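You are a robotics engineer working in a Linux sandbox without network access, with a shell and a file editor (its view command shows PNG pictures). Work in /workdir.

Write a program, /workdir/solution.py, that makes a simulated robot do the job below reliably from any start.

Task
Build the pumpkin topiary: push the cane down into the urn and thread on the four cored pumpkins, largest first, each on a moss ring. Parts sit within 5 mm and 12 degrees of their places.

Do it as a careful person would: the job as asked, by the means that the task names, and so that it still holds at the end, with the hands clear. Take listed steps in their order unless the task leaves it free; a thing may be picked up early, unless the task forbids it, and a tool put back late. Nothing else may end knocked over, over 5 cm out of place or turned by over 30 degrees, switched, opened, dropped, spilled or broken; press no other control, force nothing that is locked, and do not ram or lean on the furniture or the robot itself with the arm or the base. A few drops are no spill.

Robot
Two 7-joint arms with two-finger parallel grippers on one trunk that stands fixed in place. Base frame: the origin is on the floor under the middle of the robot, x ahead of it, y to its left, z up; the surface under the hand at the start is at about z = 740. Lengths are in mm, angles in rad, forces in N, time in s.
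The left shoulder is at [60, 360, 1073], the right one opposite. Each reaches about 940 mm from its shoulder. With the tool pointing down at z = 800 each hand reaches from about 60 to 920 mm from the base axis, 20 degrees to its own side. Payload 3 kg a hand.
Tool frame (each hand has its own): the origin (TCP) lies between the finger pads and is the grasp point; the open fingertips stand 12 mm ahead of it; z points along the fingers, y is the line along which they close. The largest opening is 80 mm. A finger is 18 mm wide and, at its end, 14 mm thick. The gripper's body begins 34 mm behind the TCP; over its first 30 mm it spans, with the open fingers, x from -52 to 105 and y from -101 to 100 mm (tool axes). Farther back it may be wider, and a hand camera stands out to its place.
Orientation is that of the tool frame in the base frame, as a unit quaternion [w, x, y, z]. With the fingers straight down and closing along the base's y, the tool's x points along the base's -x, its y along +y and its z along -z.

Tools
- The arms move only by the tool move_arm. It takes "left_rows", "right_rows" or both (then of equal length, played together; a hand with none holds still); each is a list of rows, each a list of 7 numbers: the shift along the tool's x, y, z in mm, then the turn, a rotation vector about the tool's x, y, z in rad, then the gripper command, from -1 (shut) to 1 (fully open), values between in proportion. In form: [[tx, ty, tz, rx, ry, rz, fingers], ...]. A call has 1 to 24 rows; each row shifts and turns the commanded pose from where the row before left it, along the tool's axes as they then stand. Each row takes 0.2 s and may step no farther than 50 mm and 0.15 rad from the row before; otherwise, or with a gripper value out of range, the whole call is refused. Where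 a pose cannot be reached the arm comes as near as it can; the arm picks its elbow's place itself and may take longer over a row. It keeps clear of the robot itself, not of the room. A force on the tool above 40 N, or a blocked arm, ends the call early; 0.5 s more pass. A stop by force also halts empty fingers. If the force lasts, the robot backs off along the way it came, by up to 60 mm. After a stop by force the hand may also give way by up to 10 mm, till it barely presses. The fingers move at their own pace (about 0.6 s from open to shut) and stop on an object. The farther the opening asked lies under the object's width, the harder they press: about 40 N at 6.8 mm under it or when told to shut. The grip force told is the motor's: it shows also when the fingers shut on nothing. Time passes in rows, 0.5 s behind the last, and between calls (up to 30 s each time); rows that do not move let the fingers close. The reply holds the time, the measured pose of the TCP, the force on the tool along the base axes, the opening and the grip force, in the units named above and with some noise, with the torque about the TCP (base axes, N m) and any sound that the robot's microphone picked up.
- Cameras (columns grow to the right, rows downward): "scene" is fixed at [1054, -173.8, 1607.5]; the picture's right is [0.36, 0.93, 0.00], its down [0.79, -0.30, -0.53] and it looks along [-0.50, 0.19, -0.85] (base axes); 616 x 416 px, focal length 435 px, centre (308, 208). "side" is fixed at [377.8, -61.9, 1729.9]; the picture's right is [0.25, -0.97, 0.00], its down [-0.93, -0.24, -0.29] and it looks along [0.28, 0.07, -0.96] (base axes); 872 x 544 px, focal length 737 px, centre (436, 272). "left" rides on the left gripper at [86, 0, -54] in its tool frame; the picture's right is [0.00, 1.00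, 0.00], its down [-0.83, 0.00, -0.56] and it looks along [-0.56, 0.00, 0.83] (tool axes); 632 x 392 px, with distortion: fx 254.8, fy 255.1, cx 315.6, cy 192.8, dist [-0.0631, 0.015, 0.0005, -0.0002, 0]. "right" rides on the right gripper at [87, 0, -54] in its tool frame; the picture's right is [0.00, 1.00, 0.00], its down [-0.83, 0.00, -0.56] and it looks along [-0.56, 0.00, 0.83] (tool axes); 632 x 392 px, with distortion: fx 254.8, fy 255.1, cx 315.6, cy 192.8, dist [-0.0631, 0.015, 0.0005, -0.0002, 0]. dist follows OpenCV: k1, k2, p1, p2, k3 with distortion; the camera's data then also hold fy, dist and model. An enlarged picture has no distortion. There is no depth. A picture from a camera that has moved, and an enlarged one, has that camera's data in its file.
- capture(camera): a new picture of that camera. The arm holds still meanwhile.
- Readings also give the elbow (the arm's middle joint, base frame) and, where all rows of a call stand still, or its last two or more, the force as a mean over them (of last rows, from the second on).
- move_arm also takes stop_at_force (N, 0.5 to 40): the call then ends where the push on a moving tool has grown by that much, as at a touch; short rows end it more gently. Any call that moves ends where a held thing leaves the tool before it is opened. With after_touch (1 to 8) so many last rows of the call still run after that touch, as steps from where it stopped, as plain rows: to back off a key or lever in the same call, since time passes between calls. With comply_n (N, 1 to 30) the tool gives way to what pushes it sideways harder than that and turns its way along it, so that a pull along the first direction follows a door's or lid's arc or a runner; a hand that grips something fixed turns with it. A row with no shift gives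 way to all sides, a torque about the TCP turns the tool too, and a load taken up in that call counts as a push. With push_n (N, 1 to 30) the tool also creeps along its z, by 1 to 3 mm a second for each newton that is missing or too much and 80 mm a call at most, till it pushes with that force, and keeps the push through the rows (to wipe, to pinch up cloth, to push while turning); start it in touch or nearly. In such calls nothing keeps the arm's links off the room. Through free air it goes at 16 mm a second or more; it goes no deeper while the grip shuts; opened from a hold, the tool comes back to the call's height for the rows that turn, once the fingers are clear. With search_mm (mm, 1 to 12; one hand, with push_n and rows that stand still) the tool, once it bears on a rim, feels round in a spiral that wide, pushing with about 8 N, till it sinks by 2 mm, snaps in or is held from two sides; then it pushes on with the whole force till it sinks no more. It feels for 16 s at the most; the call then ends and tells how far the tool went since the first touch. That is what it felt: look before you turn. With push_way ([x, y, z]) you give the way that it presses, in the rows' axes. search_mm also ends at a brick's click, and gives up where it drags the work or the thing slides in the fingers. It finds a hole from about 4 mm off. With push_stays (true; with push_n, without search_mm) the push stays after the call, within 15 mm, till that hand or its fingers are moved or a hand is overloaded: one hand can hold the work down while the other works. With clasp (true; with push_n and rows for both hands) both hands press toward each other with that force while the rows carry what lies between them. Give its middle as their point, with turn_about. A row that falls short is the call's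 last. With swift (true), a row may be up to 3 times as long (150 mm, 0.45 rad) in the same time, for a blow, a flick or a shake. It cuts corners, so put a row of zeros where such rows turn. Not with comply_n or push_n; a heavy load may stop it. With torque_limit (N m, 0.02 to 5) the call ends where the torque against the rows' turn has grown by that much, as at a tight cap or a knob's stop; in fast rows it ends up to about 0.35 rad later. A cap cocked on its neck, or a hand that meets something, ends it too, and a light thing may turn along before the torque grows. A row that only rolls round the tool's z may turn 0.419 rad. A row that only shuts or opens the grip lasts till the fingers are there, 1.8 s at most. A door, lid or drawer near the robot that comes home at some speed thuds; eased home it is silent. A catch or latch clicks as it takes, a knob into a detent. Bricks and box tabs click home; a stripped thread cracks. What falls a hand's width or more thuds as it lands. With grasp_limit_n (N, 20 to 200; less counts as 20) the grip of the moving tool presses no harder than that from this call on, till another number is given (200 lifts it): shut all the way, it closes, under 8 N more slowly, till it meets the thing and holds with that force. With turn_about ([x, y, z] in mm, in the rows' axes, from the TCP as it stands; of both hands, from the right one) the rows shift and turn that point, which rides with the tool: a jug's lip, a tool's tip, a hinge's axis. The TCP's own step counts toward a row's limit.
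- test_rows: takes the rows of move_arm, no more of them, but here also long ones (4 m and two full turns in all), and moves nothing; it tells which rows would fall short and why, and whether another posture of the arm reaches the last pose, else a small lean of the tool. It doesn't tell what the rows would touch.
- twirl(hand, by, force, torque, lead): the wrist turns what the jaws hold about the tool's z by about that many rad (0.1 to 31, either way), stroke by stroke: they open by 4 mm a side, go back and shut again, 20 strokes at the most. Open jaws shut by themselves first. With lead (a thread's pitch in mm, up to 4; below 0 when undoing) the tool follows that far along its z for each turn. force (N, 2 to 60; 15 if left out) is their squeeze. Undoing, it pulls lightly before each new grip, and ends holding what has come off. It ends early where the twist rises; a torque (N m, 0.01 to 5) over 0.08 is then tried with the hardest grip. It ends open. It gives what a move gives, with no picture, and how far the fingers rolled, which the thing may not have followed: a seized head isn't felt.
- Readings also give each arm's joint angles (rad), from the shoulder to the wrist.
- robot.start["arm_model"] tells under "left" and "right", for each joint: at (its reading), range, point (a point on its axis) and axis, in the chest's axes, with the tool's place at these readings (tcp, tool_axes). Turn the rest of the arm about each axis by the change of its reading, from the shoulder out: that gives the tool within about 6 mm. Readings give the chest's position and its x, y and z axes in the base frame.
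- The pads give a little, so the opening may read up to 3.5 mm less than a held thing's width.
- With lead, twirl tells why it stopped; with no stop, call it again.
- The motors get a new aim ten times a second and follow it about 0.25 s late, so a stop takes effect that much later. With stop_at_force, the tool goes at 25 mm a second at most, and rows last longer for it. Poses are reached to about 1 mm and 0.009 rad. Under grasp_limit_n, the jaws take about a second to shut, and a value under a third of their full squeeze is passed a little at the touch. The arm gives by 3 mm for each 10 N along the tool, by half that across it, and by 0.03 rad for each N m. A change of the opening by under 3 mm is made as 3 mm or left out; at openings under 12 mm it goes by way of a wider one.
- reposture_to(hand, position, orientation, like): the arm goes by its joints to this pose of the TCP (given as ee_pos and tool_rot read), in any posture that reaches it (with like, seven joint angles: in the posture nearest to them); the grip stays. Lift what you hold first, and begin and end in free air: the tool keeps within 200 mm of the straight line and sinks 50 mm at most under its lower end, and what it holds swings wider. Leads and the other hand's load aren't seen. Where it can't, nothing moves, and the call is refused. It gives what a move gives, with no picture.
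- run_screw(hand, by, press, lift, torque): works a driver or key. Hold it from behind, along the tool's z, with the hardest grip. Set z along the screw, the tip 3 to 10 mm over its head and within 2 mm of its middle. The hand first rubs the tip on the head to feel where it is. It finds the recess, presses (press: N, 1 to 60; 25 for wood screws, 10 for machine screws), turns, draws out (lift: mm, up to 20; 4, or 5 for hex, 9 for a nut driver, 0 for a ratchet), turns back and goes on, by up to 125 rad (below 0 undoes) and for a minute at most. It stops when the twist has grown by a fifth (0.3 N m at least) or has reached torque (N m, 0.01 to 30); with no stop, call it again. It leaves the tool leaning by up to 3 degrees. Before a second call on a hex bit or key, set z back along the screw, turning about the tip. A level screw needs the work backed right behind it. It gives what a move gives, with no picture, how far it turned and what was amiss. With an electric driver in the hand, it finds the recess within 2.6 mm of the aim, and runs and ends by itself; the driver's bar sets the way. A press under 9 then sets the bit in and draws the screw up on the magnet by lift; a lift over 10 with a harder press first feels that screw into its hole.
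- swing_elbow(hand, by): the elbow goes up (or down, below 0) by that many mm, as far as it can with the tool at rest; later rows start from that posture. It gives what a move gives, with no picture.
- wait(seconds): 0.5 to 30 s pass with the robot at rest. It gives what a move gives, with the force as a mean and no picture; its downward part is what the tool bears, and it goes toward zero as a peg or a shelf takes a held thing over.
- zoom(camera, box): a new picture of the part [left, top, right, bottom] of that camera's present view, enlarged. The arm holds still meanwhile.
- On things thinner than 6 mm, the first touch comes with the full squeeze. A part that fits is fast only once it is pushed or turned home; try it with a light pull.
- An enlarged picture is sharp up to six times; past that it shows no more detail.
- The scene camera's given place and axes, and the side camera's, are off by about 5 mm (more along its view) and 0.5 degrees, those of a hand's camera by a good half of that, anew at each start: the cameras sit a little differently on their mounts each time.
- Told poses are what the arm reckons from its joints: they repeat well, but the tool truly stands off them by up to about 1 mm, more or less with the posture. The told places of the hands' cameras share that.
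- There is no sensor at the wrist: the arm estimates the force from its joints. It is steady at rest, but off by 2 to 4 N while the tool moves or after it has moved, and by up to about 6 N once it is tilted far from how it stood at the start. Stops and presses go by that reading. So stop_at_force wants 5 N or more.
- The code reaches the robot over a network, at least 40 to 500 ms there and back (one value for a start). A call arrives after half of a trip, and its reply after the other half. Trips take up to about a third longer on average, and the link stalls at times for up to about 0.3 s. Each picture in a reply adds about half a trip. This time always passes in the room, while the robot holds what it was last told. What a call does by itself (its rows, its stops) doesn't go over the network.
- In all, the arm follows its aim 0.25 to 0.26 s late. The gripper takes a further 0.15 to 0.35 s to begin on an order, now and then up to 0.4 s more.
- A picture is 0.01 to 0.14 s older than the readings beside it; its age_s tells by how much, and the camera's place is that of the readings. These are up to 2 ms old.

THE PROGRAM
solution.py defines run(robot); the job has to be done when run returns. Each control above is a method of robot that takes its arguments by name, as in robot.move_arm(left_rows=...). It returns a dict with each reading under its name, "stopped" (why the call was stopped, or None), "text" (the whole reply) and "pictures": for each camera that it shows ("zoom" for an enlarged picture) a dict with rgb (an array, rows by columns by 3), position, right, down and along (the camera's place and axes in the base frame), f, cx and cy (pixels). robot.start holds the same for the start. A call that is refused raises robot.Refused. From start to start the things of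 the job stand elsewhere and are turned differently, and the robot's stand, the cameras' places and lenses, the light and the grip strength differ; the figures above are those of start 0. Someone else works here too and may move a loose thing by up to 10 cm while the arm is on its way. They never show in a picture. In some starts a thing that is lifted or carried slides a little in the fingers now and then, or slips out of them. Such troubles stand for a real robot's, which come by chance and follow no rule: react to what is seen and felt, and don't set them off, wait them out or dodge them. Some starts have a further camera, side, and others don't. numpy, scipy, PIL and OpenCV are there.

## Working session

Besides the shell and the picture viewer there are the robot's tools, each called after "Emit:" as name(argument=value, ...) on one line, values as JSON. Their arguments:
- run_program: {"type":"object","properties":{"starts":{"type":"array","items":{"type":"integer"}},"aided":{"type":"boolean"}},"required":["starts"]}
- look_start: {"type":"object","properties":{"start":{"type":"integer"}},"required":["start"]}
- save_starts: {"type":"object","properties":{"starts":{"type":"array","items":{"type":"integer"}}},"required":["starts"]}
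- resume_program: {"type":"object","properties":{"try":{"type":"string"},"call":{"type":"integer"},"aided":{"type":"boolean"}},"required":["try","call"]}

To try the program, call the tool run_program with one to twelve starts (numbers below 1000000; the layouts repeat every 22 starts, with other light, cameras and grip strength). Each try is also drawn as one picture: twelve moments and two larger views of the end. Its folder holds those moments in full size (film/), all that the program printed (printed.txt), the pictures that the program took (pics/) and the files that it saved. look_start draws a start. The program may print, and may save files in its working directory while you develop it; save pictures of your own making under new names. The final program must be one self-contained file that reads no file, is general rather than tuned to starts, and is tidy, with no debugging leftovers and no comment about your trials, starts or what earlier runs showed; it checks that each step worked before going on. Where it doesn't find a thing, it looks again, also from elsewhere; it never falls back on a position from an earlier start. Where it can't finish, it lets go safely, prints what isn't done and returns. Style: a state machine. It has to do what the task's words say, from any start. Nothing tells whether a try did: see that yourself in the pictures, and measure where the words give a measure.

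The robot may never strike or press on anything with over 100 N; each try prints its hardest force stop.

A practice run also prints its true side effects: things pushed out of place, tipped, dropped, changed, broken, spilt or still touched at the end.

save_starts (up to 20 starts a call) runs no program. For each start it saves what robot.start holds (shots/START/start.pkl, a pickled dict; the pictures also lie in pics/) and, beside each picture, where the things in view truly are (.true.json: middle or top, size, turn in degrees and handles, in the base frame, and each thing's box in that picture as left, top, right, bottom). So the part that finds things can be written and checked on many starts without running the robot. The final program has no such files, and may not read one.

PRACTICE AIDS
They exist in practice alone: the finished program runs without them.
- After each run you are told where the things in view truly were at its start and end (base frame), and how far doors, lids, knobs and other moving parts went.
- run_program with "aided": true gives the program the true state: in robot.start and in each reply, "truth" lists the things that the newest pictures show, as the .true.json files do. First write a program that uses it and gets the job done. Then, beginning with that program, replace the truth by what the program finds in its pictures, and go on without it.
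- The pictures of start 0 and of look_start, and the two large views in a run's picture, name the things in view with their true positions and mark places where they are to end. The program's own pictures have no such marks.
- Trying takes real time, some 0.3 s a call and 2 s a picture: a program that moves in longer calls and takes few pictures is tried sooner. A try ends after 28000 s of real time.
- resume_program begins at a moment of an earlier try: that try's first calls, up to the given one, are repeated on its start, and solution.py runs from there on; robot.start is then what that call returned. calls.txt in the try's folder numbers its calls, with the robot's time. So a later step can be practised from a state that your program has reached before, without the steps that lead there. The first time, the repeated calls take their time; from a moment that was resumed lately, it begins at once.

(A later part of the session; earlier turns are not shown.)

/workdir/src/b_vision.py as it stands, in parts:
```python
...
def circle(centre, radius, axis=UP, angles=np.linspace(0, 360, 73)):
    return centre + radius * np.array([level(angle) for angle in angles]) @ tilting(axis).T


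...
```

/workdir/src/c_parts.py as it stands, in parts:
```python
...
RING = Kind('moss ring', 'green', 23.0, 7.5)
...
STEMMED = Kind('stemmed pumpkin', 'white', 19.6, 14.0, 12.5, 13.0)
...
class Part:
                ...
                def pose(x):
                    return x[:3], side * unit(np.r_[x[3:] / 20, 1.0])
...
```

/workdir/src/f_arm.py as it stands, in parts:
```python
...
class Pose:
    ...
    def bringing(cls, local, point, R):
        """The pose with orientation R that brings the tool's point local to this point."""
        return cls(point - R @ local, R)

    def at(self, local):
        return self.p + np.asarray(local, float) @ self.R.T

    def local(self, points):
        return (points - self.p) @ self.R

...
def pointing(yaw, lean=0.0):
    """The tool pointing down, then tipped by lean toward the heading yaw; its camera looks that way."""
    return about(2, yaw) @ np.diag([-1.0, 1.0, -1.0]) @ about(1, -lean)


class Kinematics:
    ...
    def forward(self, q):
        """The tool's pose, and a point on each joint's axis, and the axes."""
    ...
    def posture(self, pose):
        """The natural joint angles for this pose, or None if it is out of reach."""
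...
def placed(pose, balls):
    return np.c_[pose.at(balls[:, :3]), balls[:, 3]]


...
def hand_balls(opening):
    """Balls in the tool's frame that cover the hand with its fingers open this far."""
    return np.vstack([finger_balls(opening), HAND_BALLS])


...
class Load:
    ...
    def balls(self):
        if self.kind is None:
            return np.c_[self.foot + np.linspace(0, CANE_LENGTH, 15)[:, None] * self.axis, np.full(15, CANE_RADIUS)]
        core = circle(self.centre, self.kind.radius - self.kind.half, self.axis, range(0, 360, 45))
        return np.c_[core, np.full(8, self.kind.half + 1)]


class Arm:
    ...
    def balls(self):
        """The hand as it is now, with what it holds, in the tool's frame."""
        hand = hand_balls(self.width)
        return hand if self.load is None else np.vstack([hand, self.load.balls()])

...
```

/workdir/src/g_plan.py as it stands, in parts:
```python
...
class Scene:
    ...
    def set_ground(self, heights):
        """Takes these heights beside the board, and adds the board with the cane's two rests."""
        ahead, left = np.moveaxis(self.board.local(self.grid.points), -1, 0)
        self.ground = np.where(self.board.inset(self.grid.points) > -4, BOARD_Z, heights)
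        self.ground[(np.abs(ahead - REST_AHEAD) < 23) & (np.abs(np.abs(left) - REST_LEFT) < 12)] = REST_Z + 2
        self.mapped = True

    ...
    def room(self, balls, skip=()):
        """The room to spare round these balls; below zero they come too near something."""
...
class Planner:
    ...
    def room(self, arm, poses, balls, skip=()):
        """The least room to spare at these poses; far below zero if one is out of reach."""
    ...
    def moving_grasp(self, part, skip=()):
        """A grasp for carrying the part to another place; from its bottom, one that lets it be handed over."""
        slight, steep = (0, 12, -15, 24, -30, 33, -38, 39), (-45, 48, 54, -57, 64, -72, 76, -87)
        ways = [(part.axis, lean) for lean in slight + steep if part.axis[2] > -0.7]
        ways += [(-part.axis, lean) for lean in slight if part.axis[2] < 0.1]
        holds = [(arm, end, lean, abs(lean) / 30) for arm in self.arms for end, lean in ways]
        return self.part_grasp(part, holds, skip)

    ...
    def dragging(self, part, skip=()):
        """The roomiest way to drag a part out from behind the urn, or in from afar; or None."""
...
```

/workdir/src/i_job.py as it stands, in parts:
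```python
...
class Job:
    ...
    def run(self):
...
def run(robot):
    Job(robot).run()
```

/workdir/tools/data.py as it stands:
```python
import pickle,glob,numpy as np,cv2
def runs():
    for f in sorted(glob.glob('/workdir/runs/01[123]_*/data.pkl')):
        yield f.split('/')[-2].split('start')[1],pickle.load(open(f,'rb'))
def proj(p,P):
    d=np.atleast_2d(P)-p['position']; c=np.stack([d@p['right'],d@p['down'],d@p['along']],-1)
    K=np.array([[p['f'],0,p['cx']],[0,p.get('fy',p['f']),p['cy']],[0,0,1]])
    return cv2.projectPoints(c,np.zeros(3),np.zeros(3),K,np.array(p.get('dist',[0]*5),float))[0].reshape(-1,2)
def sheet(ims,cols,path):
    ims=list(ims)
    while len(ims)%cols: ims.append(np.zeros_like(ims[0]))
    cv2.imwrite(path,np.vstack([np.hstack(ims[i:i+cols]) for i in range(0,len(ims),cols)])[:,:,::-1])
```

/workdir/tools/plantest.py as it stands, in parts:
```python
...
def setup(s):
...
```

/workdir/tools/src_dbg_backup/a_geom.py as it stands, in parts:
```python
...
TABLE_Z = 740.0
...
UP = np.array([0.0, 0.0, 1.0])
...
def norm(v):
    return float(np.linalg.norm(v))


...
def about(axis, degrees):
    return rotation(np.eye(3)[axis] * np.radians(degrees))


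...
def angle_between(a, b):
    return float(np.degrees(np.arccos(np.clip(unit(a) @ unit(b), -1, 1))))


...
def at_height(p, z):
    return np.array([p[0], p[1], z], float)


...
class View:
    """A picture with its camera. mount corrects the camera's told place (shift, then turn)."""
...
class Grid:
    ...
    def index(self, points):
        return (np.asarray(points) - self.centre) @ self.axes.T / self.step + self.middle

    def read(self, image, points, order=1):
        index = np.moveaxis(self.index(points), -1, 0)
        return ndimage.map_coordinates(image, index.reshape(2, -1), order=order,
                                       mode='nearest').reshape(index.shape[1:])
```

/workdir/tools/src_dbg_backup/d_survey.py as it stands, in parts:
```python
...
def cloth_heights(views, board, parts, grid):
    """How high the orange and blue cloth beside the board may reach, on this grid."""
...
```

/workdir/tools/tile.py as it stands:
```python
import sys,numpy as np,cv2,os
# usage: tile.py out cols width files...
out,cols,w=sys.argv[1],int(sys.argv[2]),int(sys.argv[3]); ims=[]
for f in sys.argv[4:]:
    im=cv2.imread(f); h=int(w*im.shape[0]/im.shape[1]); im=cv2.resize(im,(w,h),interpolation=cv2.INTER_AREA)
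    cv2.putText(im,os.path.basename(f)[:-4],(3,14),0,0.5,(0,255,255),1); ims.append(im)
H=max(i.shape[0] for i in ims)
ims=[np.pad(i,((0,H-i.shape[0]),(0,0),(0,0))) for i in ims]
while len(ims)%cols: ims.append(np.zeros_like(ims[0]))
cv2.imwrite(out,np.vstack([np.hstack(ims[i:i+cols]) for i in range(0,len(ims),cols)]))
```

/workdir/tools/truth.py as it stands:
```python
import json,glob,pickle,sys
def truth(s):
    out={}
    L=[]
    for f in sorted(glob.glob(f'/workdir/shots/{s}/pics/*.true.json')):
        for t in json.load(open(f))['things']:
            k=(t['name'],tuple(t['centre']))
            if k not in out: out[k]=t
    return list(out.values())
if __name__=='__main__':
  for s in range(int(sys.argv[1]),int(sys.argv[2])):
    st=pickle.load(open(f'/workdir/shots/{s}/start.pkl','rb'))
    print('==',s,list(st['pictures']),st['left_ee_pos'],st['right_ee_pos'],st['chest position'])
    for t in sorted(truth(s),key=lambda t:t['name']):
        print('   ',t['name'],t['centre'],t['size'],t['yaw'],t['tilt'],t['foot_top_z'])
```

View /workdir/view/a.png

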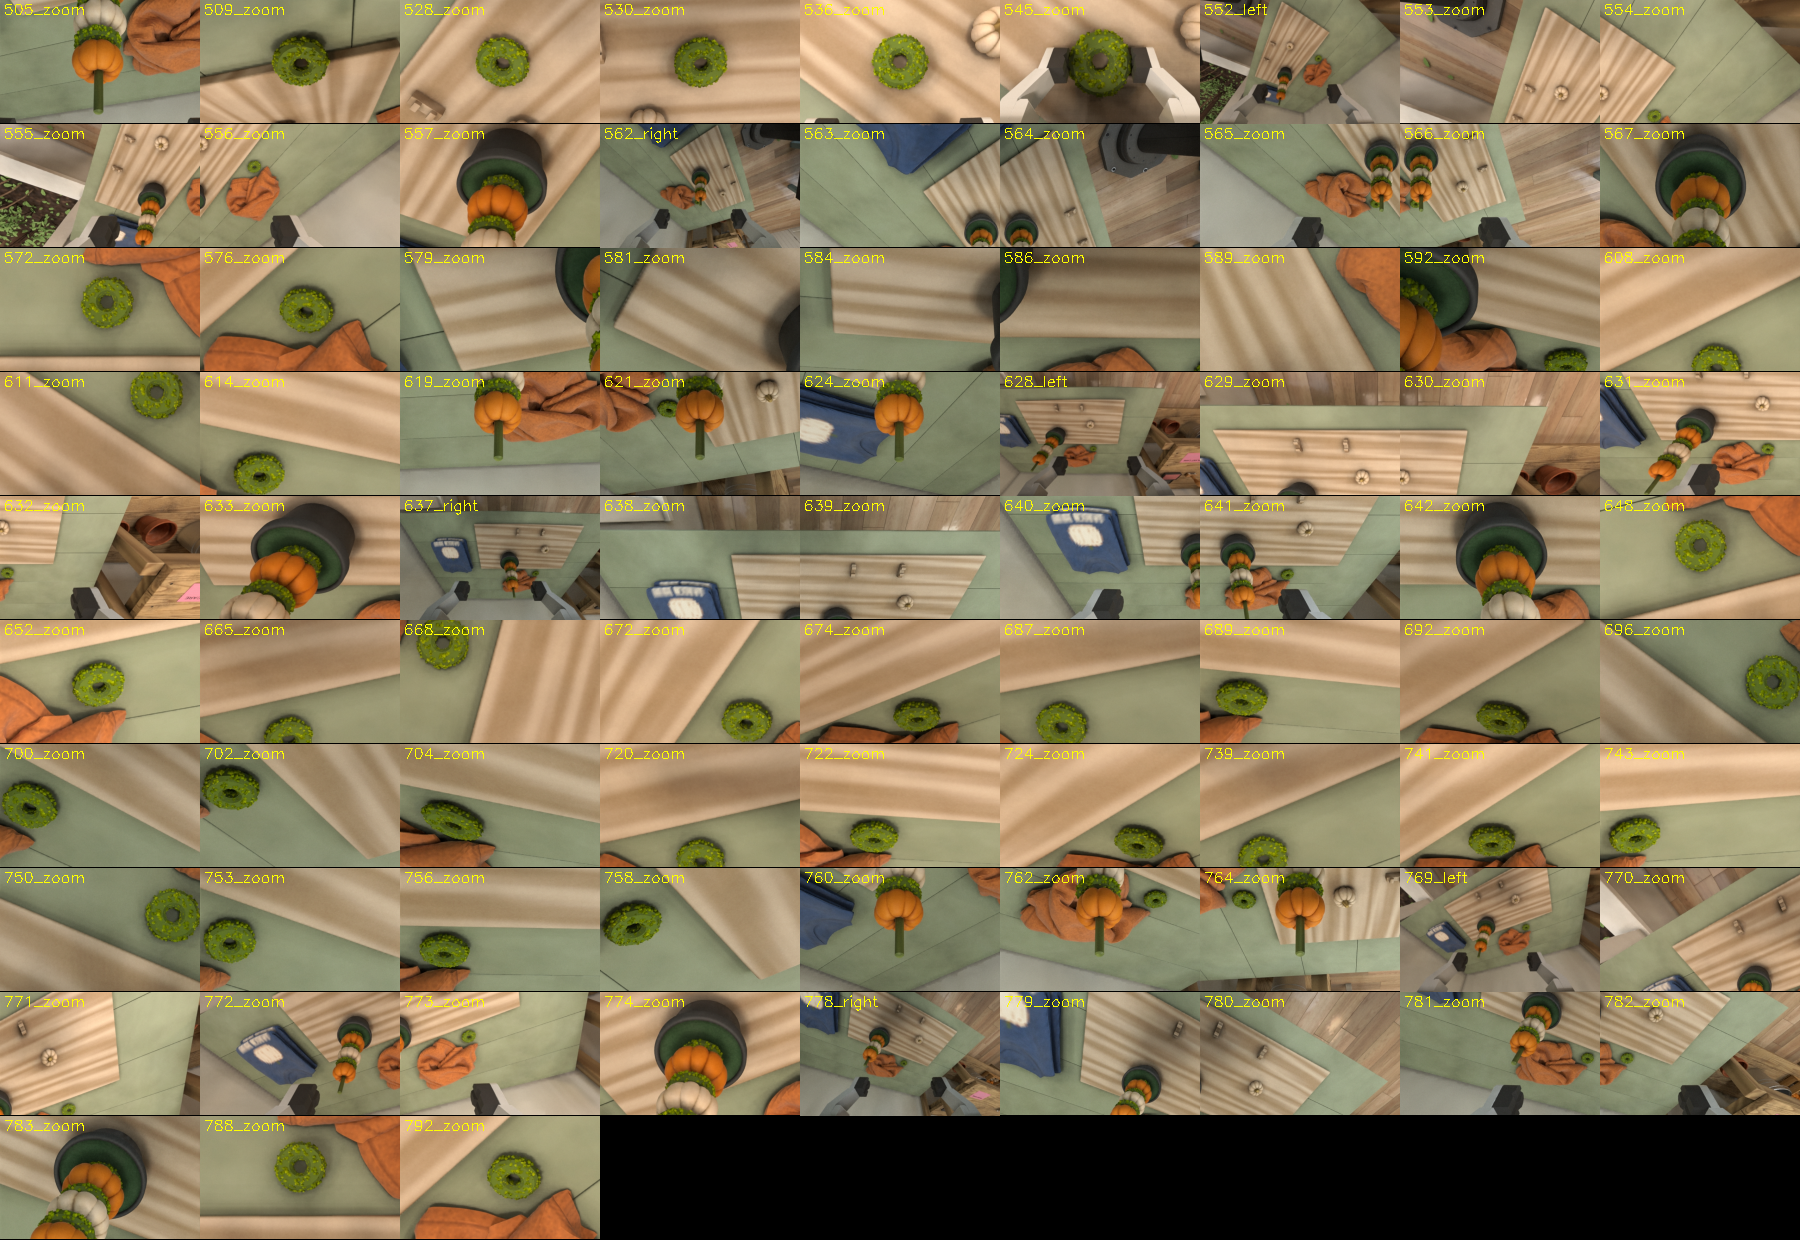

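```bash
cd /workdir && cat tools/lib.py; cat tools/plantest.py | head -50; cat tools/losses.py; cat runs/030_start1030/pics/572_zoom.json | head -c 900; cat tools/zones.py
```

```text
import glob,sys,pickle
sys.path.insert(0,'/workdir/tools')
for _f in sorted(glob.glob('/workdir/src/[a-z]_*.py')): exec(compile(open(_f).read(),_f,'exec'))
from data import runs,sheet
def recs(pattern):
    for f in sorted(glob.glob(f'/workdir/runs/{pattern}/rec.pkl')):
        d=pickle.load(open(f,'rb'))
        for r in d['rec']:
            r['run']=f.split('/')[-2]; yield r
def view_of(r):
    pic=dict(r['pic']); pic['rgb']=cv2.imdecode(np.frombuffer(pic['rgb'],np.uint8),1); return View(pic,r['mount'])
def shown(v,c,half,step,gain=1.0):
    g=Grid.facing(v,c,half,step); im=np.clip(v.sample(g.points)*gain,0,255).astype(np.uint8)*v.sees(g.points)[...,None]
    return g,np.ascontiguousarray(im.astype(np.uint8))
def mark(g,v,im,p,col=(255,0,0),r=3):
    n=unit(g.centre-v.position)
    for q in np.reshape(p,(-1,3)):
        q=v.position+(q-v.position)*((g.centre-v.position)@n)/((q-v.position)@n); i=g.index(q); cv2.circle(im,(int(round(i[1])),int(round(i[0]))),r,col,1)
def label(im,t): cv2.putText(im,t,(3,12),0,.4,(255,255,0),1)
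KINDS={k.name:k for k in STACK}
exec(open('/workdir/tools/lib.py').read())
from truth import truth
import time,types
np.set_printoptions(precision=0,suppress=True,linewidth=200)
K=dict(mo=RING,la=LARGE,sm=SMALL,me=MEDIUM,st=STEMMED)
def setup(s):
    T=truth(s if s!=16 else 38); st=pickle.load(open(f'/workdir/shots/{s}/start.pkl','rb')); robot=types.SimpleNamespace(start=st)
    arms=[Arm(robot,h,dict(st)) for h in('left','right')]; S=Scene(); P=Planner(S,arms)
    b=[t for t in T if 'board' in t['name']][0]; S.board=B=Board(at_height(b['centre'],BOARD_Z),b['yaw']+90)
    L=B.local(S.grid.points); dd=100-np.hypot(L[...,0]-255,L[...,1]*.9)
    S.set_ground(np.where(dd>0,TABLE_Z+np.minimum(28+.7*dd,85),np.where((abs(L[...,0]-50)<115)&(abs(L[...,1]+405)<95),782,TABLE_Z)))
    S.hole=at_height([t for t in T if 'urn' in t['name']][0]['centre'],HOLE_Z)
    c=np.array([t for t in T if 'cane' in t['name']][0]['centre']); S.lying=np.array([c-level(B.yaw+90)*111.5,c+level(B.yaw+90)*111.5])
    for t in T:
        if t['name'][:2] in K:
            c=np.array(t['centre'],float); l=B.local(c); o=np.abs(l)-BOARD_HALF; i=o.argmax(); d=np.zeros(3); d[i]=np.sign(l[i]); d=about(2,B.yaw)@d
            a=np.radians(t['tilt']); k=K[t['name'][:2]]; ax=UP*np.cos(a)+d*np.sin(a); c=c-(5*ax if k is STEMMED else 0)
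            if t['tilt'] in(0,180): c[2]=(BOARD_Z if c[2]-k.half>746 else TABLE_Z)+k.half
            S.parts.append(Part(k,c,ax,t['tilt'] in(0,180)))
    return S,P,arms
def relay(S,P,p):
    g=P.moving_grasp(p)
    if g is None: print('NOGRASP',p.kind.name[:2],p.centre,end=' '); return None
    S.parts.remove(p); arm,load=g.arm,g.load
    print(f'[{p.kind.name[:2]}{arm.side[0]}{load.lean:.0f}/{load.centre[2]:.0f}',end='')
    if load.inverted:
        arm.load=load; arm.readings[arm.side+'_grip_width']=2*p.kind.radius; h=P.handing_over(arm); arm.load=None
        if h is None: print('NOHANDOVER'); return None
        print(' flip',h[0].p,end=''); arm,load=h[1].arm,h[1].load
    sd=P.setting_down(arm,load,p.centre)
    if sd is None: print(' NOSPOT]',end=' '); return None
    t=angle_between(sd.R@load.axis,UP); print(f' t{t:.0f}]' if t>1 else ']',end=' ')
    p=Part(p.kind,at_height(sd.at(load.centre),BOARD_Z+p.kind.half),UP,True); S.parts.append(p); return p
if __name__=='__main__':
  for s in map(int,sys.argv[1:]):
    S,P,arms=setup(s); t0=time.time(); print(s,end=' ')
    for _ in range(8):
        p=P.in_the_way()
        if p is None: break
        relay(S,P,p)
    g=P.cane_grasp(S.lying)
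    if g is None: print('NO CANE',end=' ')
    else: print('cane',g.arm.side[0],round(angle_between(g.pose.R[:,2],-UP)),P.inserting(g.arm,g.load),end=' | ')
    S.lying=None; S.standing=True
    for i,k in enumerate(STACK):
        S.stacked=i; c=[p for p in S.parts if p.kind is k]
        if not c: continue
        gs=[(p,P.threading_grasp(p)) for p in c if p.ready]; gs=[x for x in gs if x[1]]
        if not gs:
            p=relay(S,P,c[0]); gs=[(p,P.threading_grasp(p))] if p else []
import re,glob,sys,collections
tab=collections.defaultdict(lambda:[0,0,0]); kinds=collections.defaultdict(lambda:[0,0,0])
for f in sorted(sum((glob.glob(f'/workdir/runs/{r}_*/log.txt') for r in sys.argv[1:]),[])):
    cur=None; out=[]
    for l in open(f):
        m=re.match(r"(\d+) approach_(part|cane) t=(\d+).*?(?:'(\w\w)'.*?)?'(left|right)', 'lean', (-?\d+), 'held', \(\[(.*?)\]",l)
        if m:
            d=round(float(m[7].split(',')[2])); k=(re.search(r"'(mo|la|me|sm|st)'",l) or [0,'cane'])[1]; cur=(k,d,int(m[6])); tab[d][0]+=1; kinds[k][0]+=1
        if 'lost what' in l and cur: tab[cur[1]][1]+=1; kinds[cur[0]][1]+=1; out.append(('LOST',l.split()[1],cur))
        if 'tipped' in l and cur: tab[cur[1]][2]+=1; kinds[cur[0]][2]+=1; out.append(('tip',cur))
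    if out: print(f.split('/')[-2],out)
print(dict(tab)); print(dict(kinds))
{"position": [862.2, 35.1, 1027.6], "right": [-0.0007, -1.0, 0.0009], "down": [-0.995, 0.0006, -0.0989], "along": [0.0989, -0.0009, -0.995], "f": 1029.0, "cx": 371.4, "cy": 189.8, "age_s": 0.037}import sys; _a=sys.argv[1:]; sys.argv=['x']; __name__='d'
exec(open('/workdir/tools/plantest.py').read())
for spec in _a:
    l,k=spec.split(':'); S,P,arms=setup(int(l)); kind=K[k]; S.parts=[]; S.lying=None; S.standing=True; S.stacked=max(i for i,x in enumerate(STACK) if x is kind)
    print(spec,'hole',S.hole[:2],'board',S.board.centre[:2]); t0=time.time()
    for ahead in range(130,-131,-26):
        s=''
        for left in range(250,-251,-25):
            c=S.board.place(ahead,left)+kind.half*UP
            if norm((c-S.hole)[:2])<44+kind.radius: s+=' O'; continue
            if np.hypot(ahead-REST_AHEAD,abs(left)-REST_LEFT)<18+kind.radius: s+=' r'; continue
            p=Part(kind,c,UP,True); S.parts=[p]
            s+=' .' if P.moving_grasp(p) else ' p' if P.dragging(p) else ' X'
        print(s,flush=True)
    print(round(time.time()-t0))
```

```bash
cd /workdir && python3 - <<'E'
import glob,subprocess,json
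d='runs/030_start1017'
p=sorted(glob.glob(d+'/pics/*.png'), key=lambda f:int(f.split('/')[-1].split('_')[0]))
p=[f for f in p if 560<=int(f.split('/')[-1].split('_')[0])<=745]
print(len(p))
subprocess.run(['python3','tools/tile.py','view/a.png','9','200']+p)
E
awk '$1>=520 && $1<=690' runs/030_start1017/calls.txt | awk '{printf "%s:%s:%s ", $1,int($2),substr($4,1,1)}'
```

```text
72
520:1094:z 521:1099:m 522:1100:z 523:1102:m 524:1107:m 525:1108:z 526:1110:m 527:1112:m 528:1114:m 529:1116:m 530:1117:m 531:1120:m 532:1122:m 533:1124:m 534:1126:m 535:1126:c 536:1127:z 537:1128:z 538:1128:z 539:1129:z 540:1130:z 541:1132:m 542:1135:m 543:1137:r 544:1138:m 545:1138:c 546:1139:z 547:1140:z 548:1141:z 549:1141:z 550:1142:z 551:1149:m 552:1151:m 553:1152:z 554:1155:m 555:1156:z 556:1160:m 557:1161:z 558:1166:m 559:1169:m 560:1169:z 561:1172:m 562:1172:z 563:1177:m 564:1178:r 565:1179:z 566:1184:m 567:1186:r 568:1187:z 569:1191:m 570:1195:m 571:1196:z 572:1198:m 573:1203:m 574:1204:z 575:1205:m 576:1208:m 577:1209:m 578:1210:m 579:1212:m 580:1214:m 581:1216:m 582:1220:m 583:1222:m 584:1223:m 585:1229:m 586:1231:m 587:1233:r 588:1233:z 589:1235:m 590:1237:m 591:1238:m 592:1240:m 593:1241:m 594:1243:m 595:1244:m 596:1246:m 597:1250:m 598:1252:r 599:1258:m 600:1259:m 601:1265:m 602:1266:r 603:1269:m 604:1271:m 605:1271:c 606:1272:z 607:1273:z 608:1273:z 609:1274:z 610:1275:z 611:1278:m 612:1281:m 613:1284:m 614:1284:c 615:1285:z 616:1286:z 617:1286:z 618:1287:z 619:1288:z 620:1296:m 621:1299:m 622:1300:z 623:1303:m 624:1306:m 625:1306:z 626:1310:m 627:1310:z 628:1315:m 629:1315:z 630:1320:m 631:1321:z 632:1325:m 633:1331:m 634:1337:m 635:1341:m 636:1341:z 637:1347:m 638:1353:m 639:1353:z 640:1357:m 641:1359:r 642:1359:z 643:1365:m 644:1365:z 645:1368:m 646:1369:z 647:1373:m 648:1375:m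 649:1375:c 650:1376:z 651:1377:z 652:1377:z 653:1378:z 654:1379:z 655:1381:m 656:1383:r 657:1385:m 658:1387:r 659:1388:m 660:1389:c 661:1390:z 662:1390:z 663:1391:z 664:1392:z 665:1392:z 666:1398:m 667:1402:m 668:1403:z 669:1405:m 670:1406:z 671:1411:m 672:1412:z 673:1416:m 674:1419:r 675:1422:m 676:1422:z 677:1425:m 678:1426:z 679:1430:m 680:1431:z 681:1436:m 682:1438:r 683:1439:z 684:1442:m 685:1446:m 686:1448:r 687:1448:z 688:1454:m 689:1456:r 690:1457:z 
```

View /workdir/view/a.png

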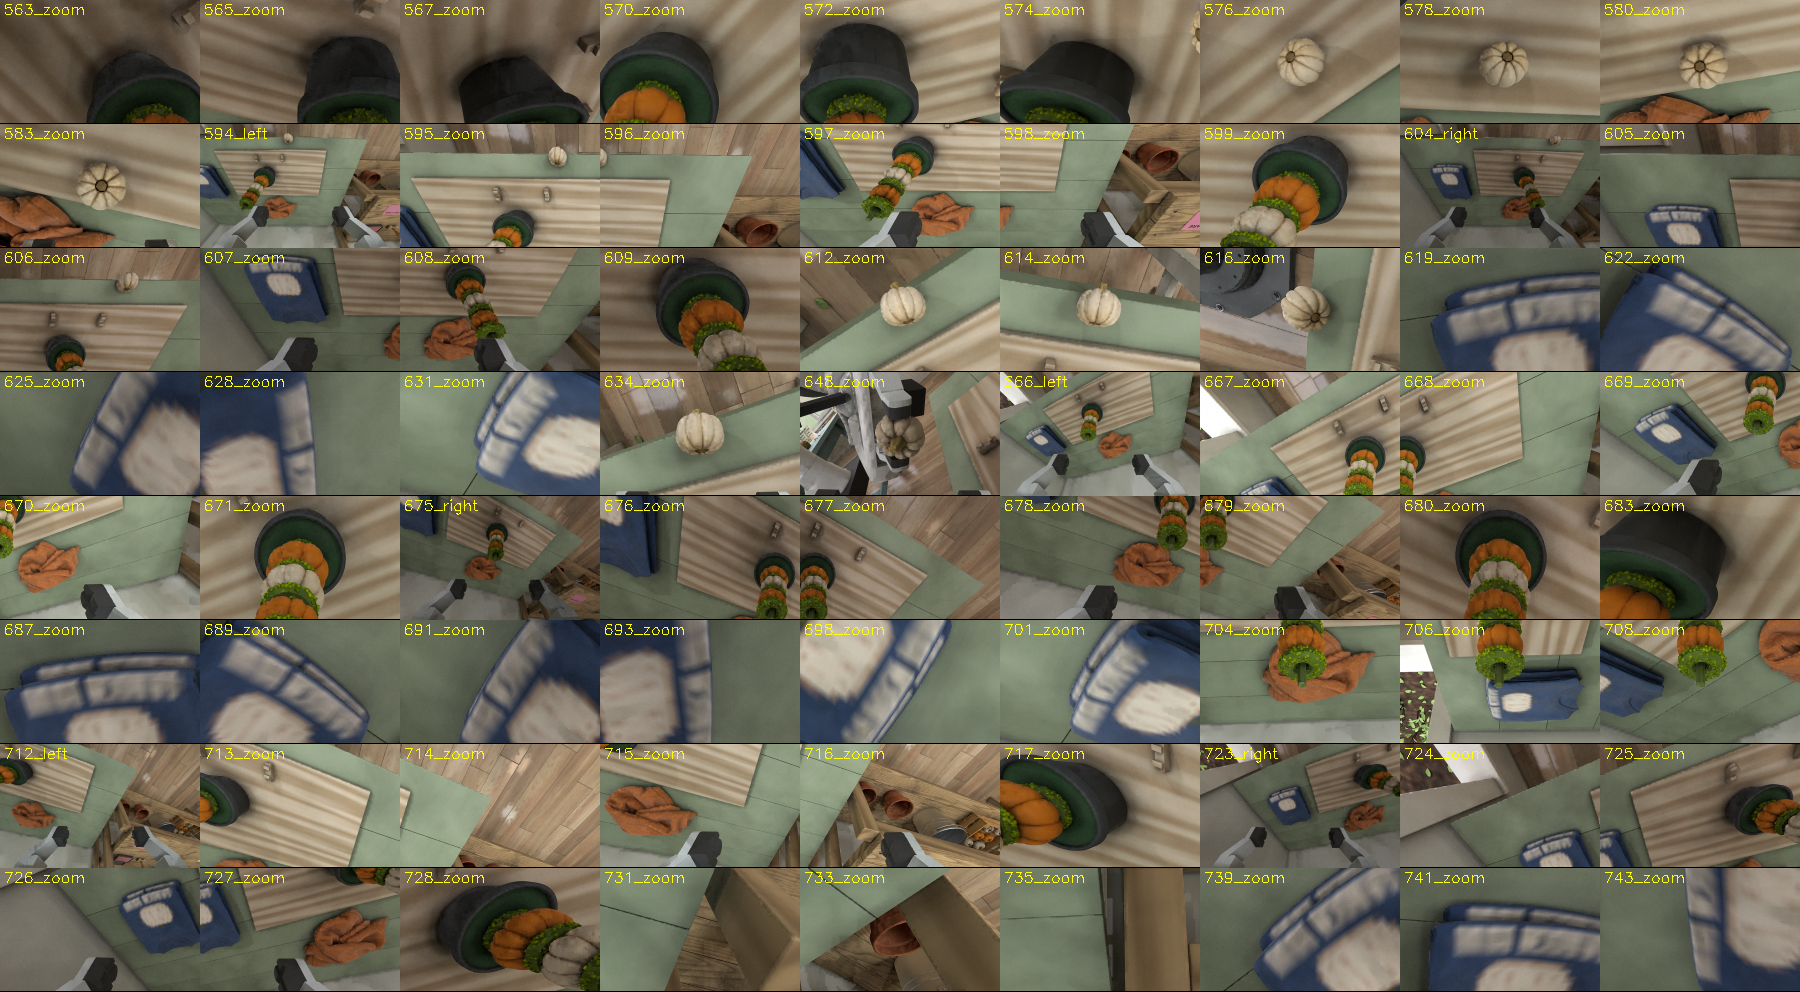

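```bash
cd /workdir && cat > tools/falls.py <<'E'
import re,glob,sys,pickle,numpy as np
np.set_printoptions(precision=0,suppress=True,linewidth=200)
N=dict(mo='moss',la='large',me='medium',sm='small',st='stemmed',cane='garden')
for f in sorted(sum((glob.glob(f'/workdir/runs/{r}_*/log.txt') for r in sys.argv[1:]),[])):
    L=open(f).read().split('\n')
    if not any('lost what' in l for l in L): continue
    d=pickle.load(open(f.replace('log.txt','rec.pkl'),'rb'))
    if not d['truth']: continue
    B=next(r['board'] for r in d['rec'][::-1] if r['board'])[0]
    cur=None; last=None
    for l in L:
        m=re.match(r"(\d+) approach_(part|cane) t=",l)
        if m: cur=(re.search(r"'(mo|la|me|sm|st)'",l) or [0,'cane'])[1]
        m=re.match(r"   call (\d+) (\w+) .*\[([-\d., ]+)\] \[[-\d., ]+\]$",l)
        if m: last=(int(m[1]),np.array(eval(m[3])))
        if 'lost what' in l and last:
            n,p=last; seen=[]
            before=[np.array(t['centre']) for r in d['rec'] if r['n']<n and r['truth'] for t in r['truth'] if t['name'].startswith(N[cur])]
            for r in d['rec']:
                if n<r['n']<n+30 and r['truth']:
                    for t in r['truth']:
                        if t['name'].startswith(N[cur]) and min([np.linalg.norm(b-t['centre']) for b in before]+[99])>3: seen.append(t)
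            t=seen[-1] if seen else None
            print(f.split('/')[-2][:12].ljust(12),l.split()[1][:8].ljust(8),cur.ljust(4),'from',p-B,'to',t and np.array(t['centre'])-B,'tilt',t and t.get('tilt'),'went',t and round(np.linalg.norm((p-t['centre'])[:2])))
E
python3 tools/falls.py 020 023 024 025 026 027 028
```

```text
020_start10  aim_part la   from [  15. -165.  175.] to [   3. -188.   19.] tilt 0 went 26
020_start3   aim_part mo   from [ 26. -75. 295.] to [ 26. -75.   7.] tilt 0 went 1
020_start4   aim_part mo   from [-54. 100. 172.] to [-19.  95.   7.] tilt 0 went 36
020_start5   aim_part la   from [  35. -161.  211.] to [  36. -174.   19.] tilt 0 went 13
020_start5   aim_part mo   from [-54. 101. 259.] to [165.  28.   5.] tilt 40 went 230
020_start5   pick     st   from [ 39. 148.  96.] to [ 39. 139.  19.] tilt 0 went 9
020_start5   pick     st   from [ 38. 147.  96.] to [ 40. 154.  19.] tilt 0 went 7
020_start5   set_down st   from [ 38. 147.  76.] to None tilt None went None
020_start5   set_down st   from [ 38. 147.  40.] to None tilt None went None
020_start5   set_down st   from [ 39. 147.  42.] to [-110.  136.   22.] tilt 61 went 150
020_start5   set_down st   from [-56. 146.  43.] to None tilt None went None
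020_start5   pick     st   from [-58. 147.  96.] to [-61. 133.  19.] tilt 0 went 15
020_start5   set_down st   from [-56. 126.  74.] to None tilt None went None
020_start6   aim_part sm   from [ 40. 174. 160.] to [ 50. 209.  15.] tilt 0 went 37
020_start6   aim_part mo   from [ 38.  97. 250.] to [ 25. 101.   7.] tilt 0 went 13
020_start6   recover  mo   from [-19. 128.  76.] to [-20. 123.   7.] tilt 0 went 5
023_start20  pick     me   from [-18. 151.  78.] to [-29. 138.  17.] tilt 0 went 17
023_start20  aim_part me   from [-59. 102. 242.] to [-54.  42.  17.] tilt 0 went 60
023_start20  aim_part mo   from [ 21. 198. 152.] to [ 24. 207.   7.] tilt 0 went 10
023_start20  aim_part st   from [ 17.  50. 273.] to [74. 90. 16.] tilt 138 went 70
024_start21  aim_part la   from [  44. -158.  166.] to [  33. -160.   19.] tilt 0 went 11
024_start21  aim_part la   from [  46. -139.  191.] to [  53. -142.   19.] tilt 0 went 8
024_start21  aim_part mo   from [-11. 201. 117.] to [  3. 189.   7.] tilt 0 went 19
025_start223 pick     mo   from [ 122. -239.   85.] to [ 146. -245.    4.] tilt 29 went 25
025_start224 aim_part mo   from [-84. 109. 131.] to [-61.  90.   7.] tilt 0 went 29
025_start228 set_down mo   from [-72. 146.  38.] to [-72. 146.   7.] tilt 0 went 0
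025_start228 aim_part st   from [ 52. 102. 165.] to [ 55. 122.  19.] tilt 0 went 20
025_start232 aim_part st   from [  87. -138.   83.] to [  85. -137.   19.] tilt 0 went 2
025_start232 aim_part st   from [  16. -116.  201.] to [   2. -118.   19.] tilt 0 went 14
025_start236 aim_part mo   from [  24. -192.  274.] to [  21. -201.    7.] tilt 0 went 9
025_start237 aim_part mo   from [-46. -34. 248.] to [ -9. -50.   7.] tilt 0 went 40
025_start237 aim_part mo   from [-93. -84. 280.] to [-51. -81.   7.] tilt 0 went 42
025_start238 recover  la   from [  4. -35. 308.] to [117. 150.  28.] tilt 63 went 217
025_start238 aim_part mo   from [-70. -27. 244.] to [-37. -14.   7.] tilt 0 went 35
025_start238 aim_part sm   from [ -57. -238.   82.] to [ -64. -237.   15.] tilt 0 went 7
025_start238 pick     sm   from [ -73. -288.   77.] to [ -82. -282.    3.] tilt 0 went 10
026_start253 aim_part sm   from [ 20. 120. 275.] to [ 19. 122.  23.] tilt 92 went 2
026_start257 aim_cane cane from [-149.   59.  152.] to [-121.   31.    4.] tilt 90 went 39
026_start261 aim_part me   from [  30. -102.  234.] to [ -14. -137.   17.] tilt 0 went 56
027_start268 aim_part mo   from [-111.  193.   89.] to [-115.  199.    7.] tilt 0 went 7
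028_start263 pick     la   from [  -1. -156.   80.] to [  25. -166.   19.] tilt 0 went 28
028_start263 aim_part mo   from [-13. 201. 115.] to [ -3. 194.   7.] tilt 0 went 12
```

```bash
cd /workdir && cat > tools/far.py <<'E'
import sys; _a=sys.argv[1:]; sys.argv=['x']; __name__='d'
exec(open('/workdir/tools/plantest.py').read())
import json,os
def load(f):
    j=json.load(open(f.replace('.png','.json'))); j['rgb']=cv2.imread(f)[...,::-1]; return View(j)
S,P,arms=setup(18)
wide=[load(f) for f in sorted(glob.glob('/workdir/runs/030_start1030/pics/0*_left.png')+glob.glob('/workdir/runs/030_start1030/pics/0*_right.png'))][-2:]
S.set_ground(cloth_heights(wide,S.board,S.parts,S.grid))
S.lying=None; S.standing=True; S.stacked=6
ring=Part(RING,np.array([893,41,747.5]),UP,True); S.parts=[ring,Part(STEMMED,np.array([702,35,766.]),UP,True)]
im=cv2.applyColorMap(np.clip((S.ground-740)*3,0,255).astype(np.uint8),cv2.COLORMAP_VIRIDIS); i=S.grid.index(ring.centre); cv2.circle(im,(int(i[1]),int(i[0])),11,(0,0,255),1)
cv2.imwrite('/workdir/view/a.png',cv2.resize(im,None,fx=2,fy=2))
print(P.moving_grasp(ring)); d=P.dragging(ring); print(d.arm.side,d.pose.p,d.pose.R.round(2).tolist(),d.shift, angle_between(d.pose.R[:,2],-UP))
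G=S.ground.copy(); S.set_ground(np.full(S.grid.shape,TABLE_Z)); g=P.moving_grasp(ring); print('no cloth',g and (g.pose.p,g.load.lean))
E
python3 tools/far.py
```

```text
None
left [889.  62. 768.] [[0.68, -0.38, 0.63], [-0.39, -0.91, -0.12], [0.62, -0.16, -0.77]] [-43.  61.   0.] 39.57504227884806
no cloth None
```

```bash
cd /workdir && cat >> tools/far.py <<'E'
S.ground=G
arm=arms[0]; balls=hand_balls(0); corners=np.array(list(itertools.product((-9, 9), (-14, 14), [12.0]))); balls=balls[balls[:,2]<0]
hook=at_height(ring.centre,ring.top-6); out=[]
for yaw in range(0,360,15):
  for lean in (-48,-38,-28,-15,0,15,28,38):
    for roll in (-39,-32,-24,-12,0,12,24,32,39):
        R=pointing(yaw,lean)@about(0,roll); pose=Pose.bringing(corners[(corners@R[2]).argmin()],hook,R)
        r=S.room(placed(pose,balls),[ring]); q=arm.kinematics.posture(pose)
        if r>-10: out.append((norm(pose.at([0,0,-207])-arm.kinematics.shoulder),yaw,lean,roll,r,q))
np.set_printoptions(precision=2)
for o in sorted(out,key=lambda o:o[0])[:25]: print(o)
print(arm.kinematics.low,arm.kinematics.high)
for q4 in (.3,.47,.6,.75,.9):
    q=np.array([0,.9,0,q4,0,2,0.]); t,p,a=arm.kinematics.forward(q); print(q4,norm(p[5]-arm.kinematics.shoulder),norm(t.at([0,0,-207])-arm.kinematics.shoulder), t.local(p[5]))
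E
python3 tools/far.py
```

```text
None
left [889.  62. 768.] [[0.68, -0.38, 0.63], [-0.39, -0.91, -0.12], [0.62, -0.16, -0.77]] [-43.  61.   0.] 39.57504227884806
no cloth None
(741.598394472451, 195, -48, -39, np.float64(-6.59973822427412), None)
(743.3325243927115, 195, -48, -32, np.float64(-1.823911612340794), None)
(748.3622140010146, 135, -48, 24, np.float64(-1.847469252218616), None)
(749.280412033241, 180, -48, -24, np.float64(0.7232404780403385), None)
(750.1841938020685, 195, -48, -24, np.float64(0.7232404780403385), None)
(751.4597512191668, 180, -48, -32, np.float64(-1.8239116123406802), None)
(752.0383269155512, 120, -48, 24, np.float64(-1.847469252218616), None)
(753.1998364244338, 150, -48, 12, np.float64(3.183836887898565), None)
(753.9219325588726, 165, -48, -12, np.float64(3.183836887898565), None)
(754.3551038330513, 150, -48, 0, np.float64(3.9220433624357156), None)
(755.5174440551145, 180, -48, -12, np.float64(3.183836887898565), None)
(755.975578136582, 195, -38, -39, np.float64(-7.178377888446562), None)
(757.3626567101586, 165, -48, 0, np.float64(3.9220433624357156), None)
(757.4304371913091, 135, -48, 12, np.float64(3.183836887898565), None)
(757.4752239681198, 180, -48, -39, np.float64(-6.59973822427412), None)
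(757.75235199248, 120, -38, 32, np.float64(-9.950848176643376), None)
(758.0368140256661, 150, -48, 24, np.float64(-1.847469252218616), None)
(758.6791173599678, 195, -38, -32, np.float64(2.049151823356624), None)
(759.0699075422904, 210, -38, -32, np.float64(-9.950848176643376), None)
(760.673851212499, 105, -38, 32, np.float64(-9.950848176643376), None)
(761.617807009446, 165, -48, -24, np.float64(0.7232404780403385), None)
(761.6952168877564, 165, -48, 12, np.float64(3.183836887898565), None)
(763.9317718788681, 135, -48, 0, np.float64(3.9220433624357156), None)
(764.2217586537104, 210, -48, -24, np.float64(-1.847469252218616), None)
(764.9681503185433, 150, -48, -12, np.float64(3.183836887898565), None)
[-2.76 -1.63 -2.76  0.75 -2.76 -0.46 -3.5 ] [2.76 1.63 2.76 2.94 2.76 3.   1.93]
0.3 716.9396873125551 792.7006786857196 [  88.03   -0.02 -206.97]
0.47 719.4163090792215 791.6797860565194 [  88.03   -0.02 -206.97]
0.6 717.8344725234846 787.1607975505725 [  88.03   -0.02 -206.97]
0.75 712.2752932854434 777.9498571305817 [  88.03   -0.02 -206.97]
0.9 702.7468011048547 764.5119341278217 [  88.03   -0.02 -206.97]
```

View /workdir/view/a.png

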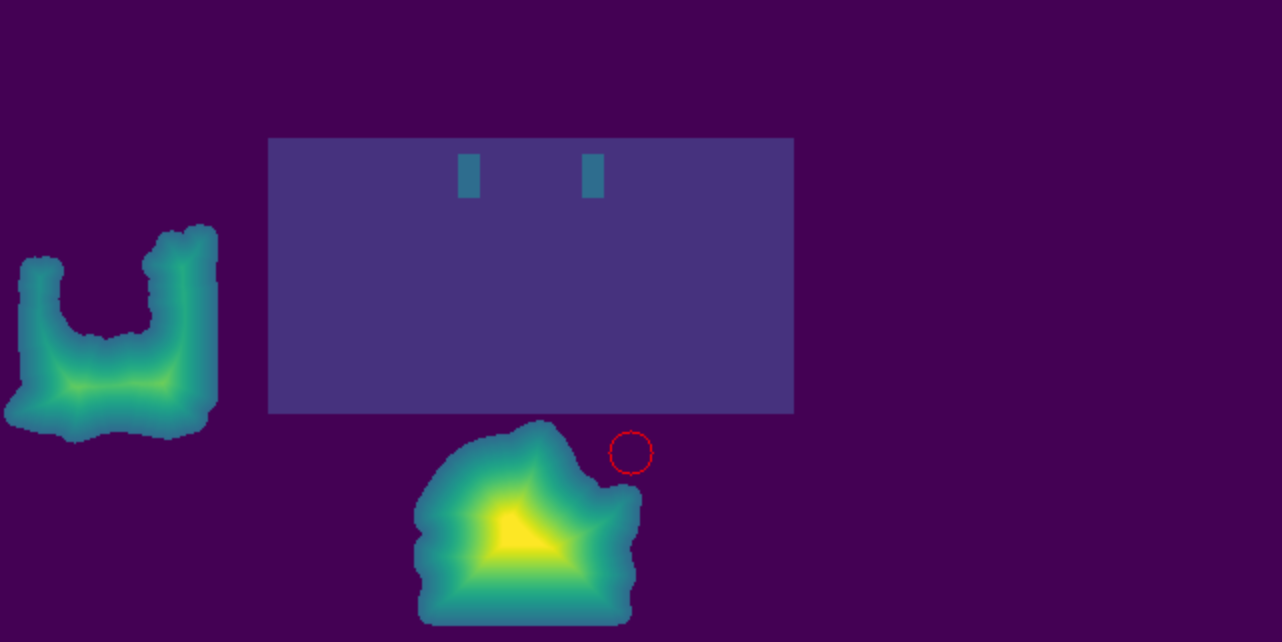

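```bash
cd /workdir; ls tools; ls runs | grep -E "^02[12]"; diff <(head -c 200 runs/022*/solution.py | head -3) /dev/null | head -5; tail -60 $(ls -d runs/022* | head -1)/solution.py
```

```text
aid.py
base.py
build.py
canetest.py
carry.py
collect.py
data.py
deep.py
devhook.py
drops.py
exp_drag.py
exp_hand.py
exp_swing.py
fails.py
falls.py
far.py
final_v1.py
kin.py
lay.py
lib.py
losses.py
marks.py
markshow.py
mont.py
mounts.pkl
plantest.py
scen.py
scen2.py
sideways.py
sim.py
simall.sh
slides.py
src_dbg_backup
stemshow.py
sub.py
tile.py
tracetest.py
truth.py
white.pkl
whitetest.py
why.py
why2.py
zones.py
zones2.py
021_start12
021_start4
022_start12
022_start5
1,3d0
< ==> runs/022_start12/solution.py <==
< """Builds the pumpkin topiary: cane into the urn, then four pumpkins, each on a moss ring.
< 
            for step in (self.lay_down, Arm.lower, Arm.release, self.crew.withdraw, self.crew.park):
                with contextlib.suppress(Trouble, self.robot.Refused):
                    if arm.load or step in (self.crew.withdraw, self.crew.park):
                        step(arm)
        left = ['push the cane down into the urn'] * (not scene.standing or self.unchecked == self.check_cane)
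        left += [f'thread on the {kind.name}' for kind in STACK[scene.stacked:]]
        print('Not done: ' + ', '.join(left or ['set the topiary upright']) + '.')

    def finish(self):
        for arm in self.arms:
            self.crew.park(arm)
        print('The topiary is built.')


def run(robot):
    Job(robot).run()


np.set_printoptions(precision=0, suppress=True, linewidth=200)
def run(robot):
    job = Job(robot); S = job.scene; T = robot.start['truth']; K = dict(mo=RING, la=LARGE, sm=SMALL, me=MEDIUM, st=STEMMED)
    b = [t for t in T if 'board' in t['name']][0]; S.board = Board(at_height(b['centre'], BOARD_Z), b['yaw'] + 90)
    S.set_ground(np.full(S.grid.shape, 745.)); S.hole = at_height([t for t in T if 'urn' in t['name']][0]['centre'], HOLE_Z)
    S.parts = [Part(K[t['name'][:2]], at_height(t['centre'], BOARD_Z + K[t['name'][:2]].half), UP, True) for t in T if t['name'][:2] in K]
    corners = np.array([[x, y, 12.] for x in (-9, 9) for y in (-14, 14)])
    offset = float(np.random.default_rng(0).choice([0.0]))
    for arm in job.arms: arm.fingers(0)
    for kind, ix, way in ((LARGE, 0, 1), (MEDIUM, 0, -1), (RING, 0, 1), (RING, 2, 1), (RING, 3, 1), (SMALL, 0, -1)):
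        part = [p for p in S.parts if p.kind is kind][ix]
        for offset in (0.0, 0.3, 0.6):
            best = None
            for arm in job.planner.nearest_first(part.centre)[:1]:
                for h in range(0, 360, 30):
                    d = level(h); end = part.centre + 55 * d
                    if S.board.inset(end) < 35: continue
                    free = min(S.room(np.r_[part.centre + t * d + 12 * UP, kind.radius][None] + [0, 0, 20, 0], [part]) for t in (20, 40, 55))
                    for roll in (-25, 25):
                      for lean in (-38, 38):
                        R0 = pointing(0, lean) @ about(0, roll); R = about(2, h - heading(-R0[:, 2])) @ R0
                        tip = corners[(corners @ R[2]).argmin()]
                        pose = Pose.bringing(tip, part.centre + kind.half * UP - offset * kind.radius * d, R)
                        room = job.planner.room(arm, [pose, pose.moved(55 * d), pose.moved(60 * UP)], hand_balls(0), [part])
                        others = [p for p in S.parts if p is not part]
                        clear = min([norm((end - p.centre)[:2]) - p.kind.radius - kind.radius for p in others] + [norm((end - S.hole)[:2]) - 48 - kind.radius])
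                        if room > 0 and (best is None or clear > best[0]): best = (clear, arm, pose, d, lean, roll)
            if best is None: print(kind.name, 'no pose'); continue
            _, arm, pose, d, lean, roll = best
            try:
                job.crew.make_way(arm); job.crew.go(arm, pose.moved(60 * UP)); arm.settle(pose.moved(16 * UP))
                f0 = np.array(arm.readings[arm.side + '_contact_force'])
                t = arm.feel(pose.moved(-12 * UP), force=7.0, step=2.5); at = arm.pose; f1 = np.array(arm.readings[arm.side + '_contact_force'])
                at2 = at.moved(-2 * UP); st = arm.follow([at2] + at2.towards(at2.moved(55 * d), 6.0)); f2 = np.array(arm.readings[arm.side + '_contact_force'])
                arm.glide([arm.pose.moved(20 * UP), arm.pose.moved(70 * UP)])
                tr = robot.capture(camera='scene')['truth']; want = part.centre + 55 * d
                n = min((x for x in tr if x['name'][:2] == kind.name[:2]), key=lambda x: norm(x['centre'] - want))
                mv = np.array(n['centre']) - part.centre
                print(kind.name[:2], offset, lean, roll, 'touch', t, round((at.p - pose.p)[2], 1), f1 - f0, f2 - f0, st and st[:40], 'moved %.0f side %.0f' % (mv @ d, mv @ np.cross(UP, d)), 'tilt', n['tilt'])
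                part.centre = at_height(n['centre'], part.centre[2])
            except Trouble as e:
                print(kind.name, e)
```

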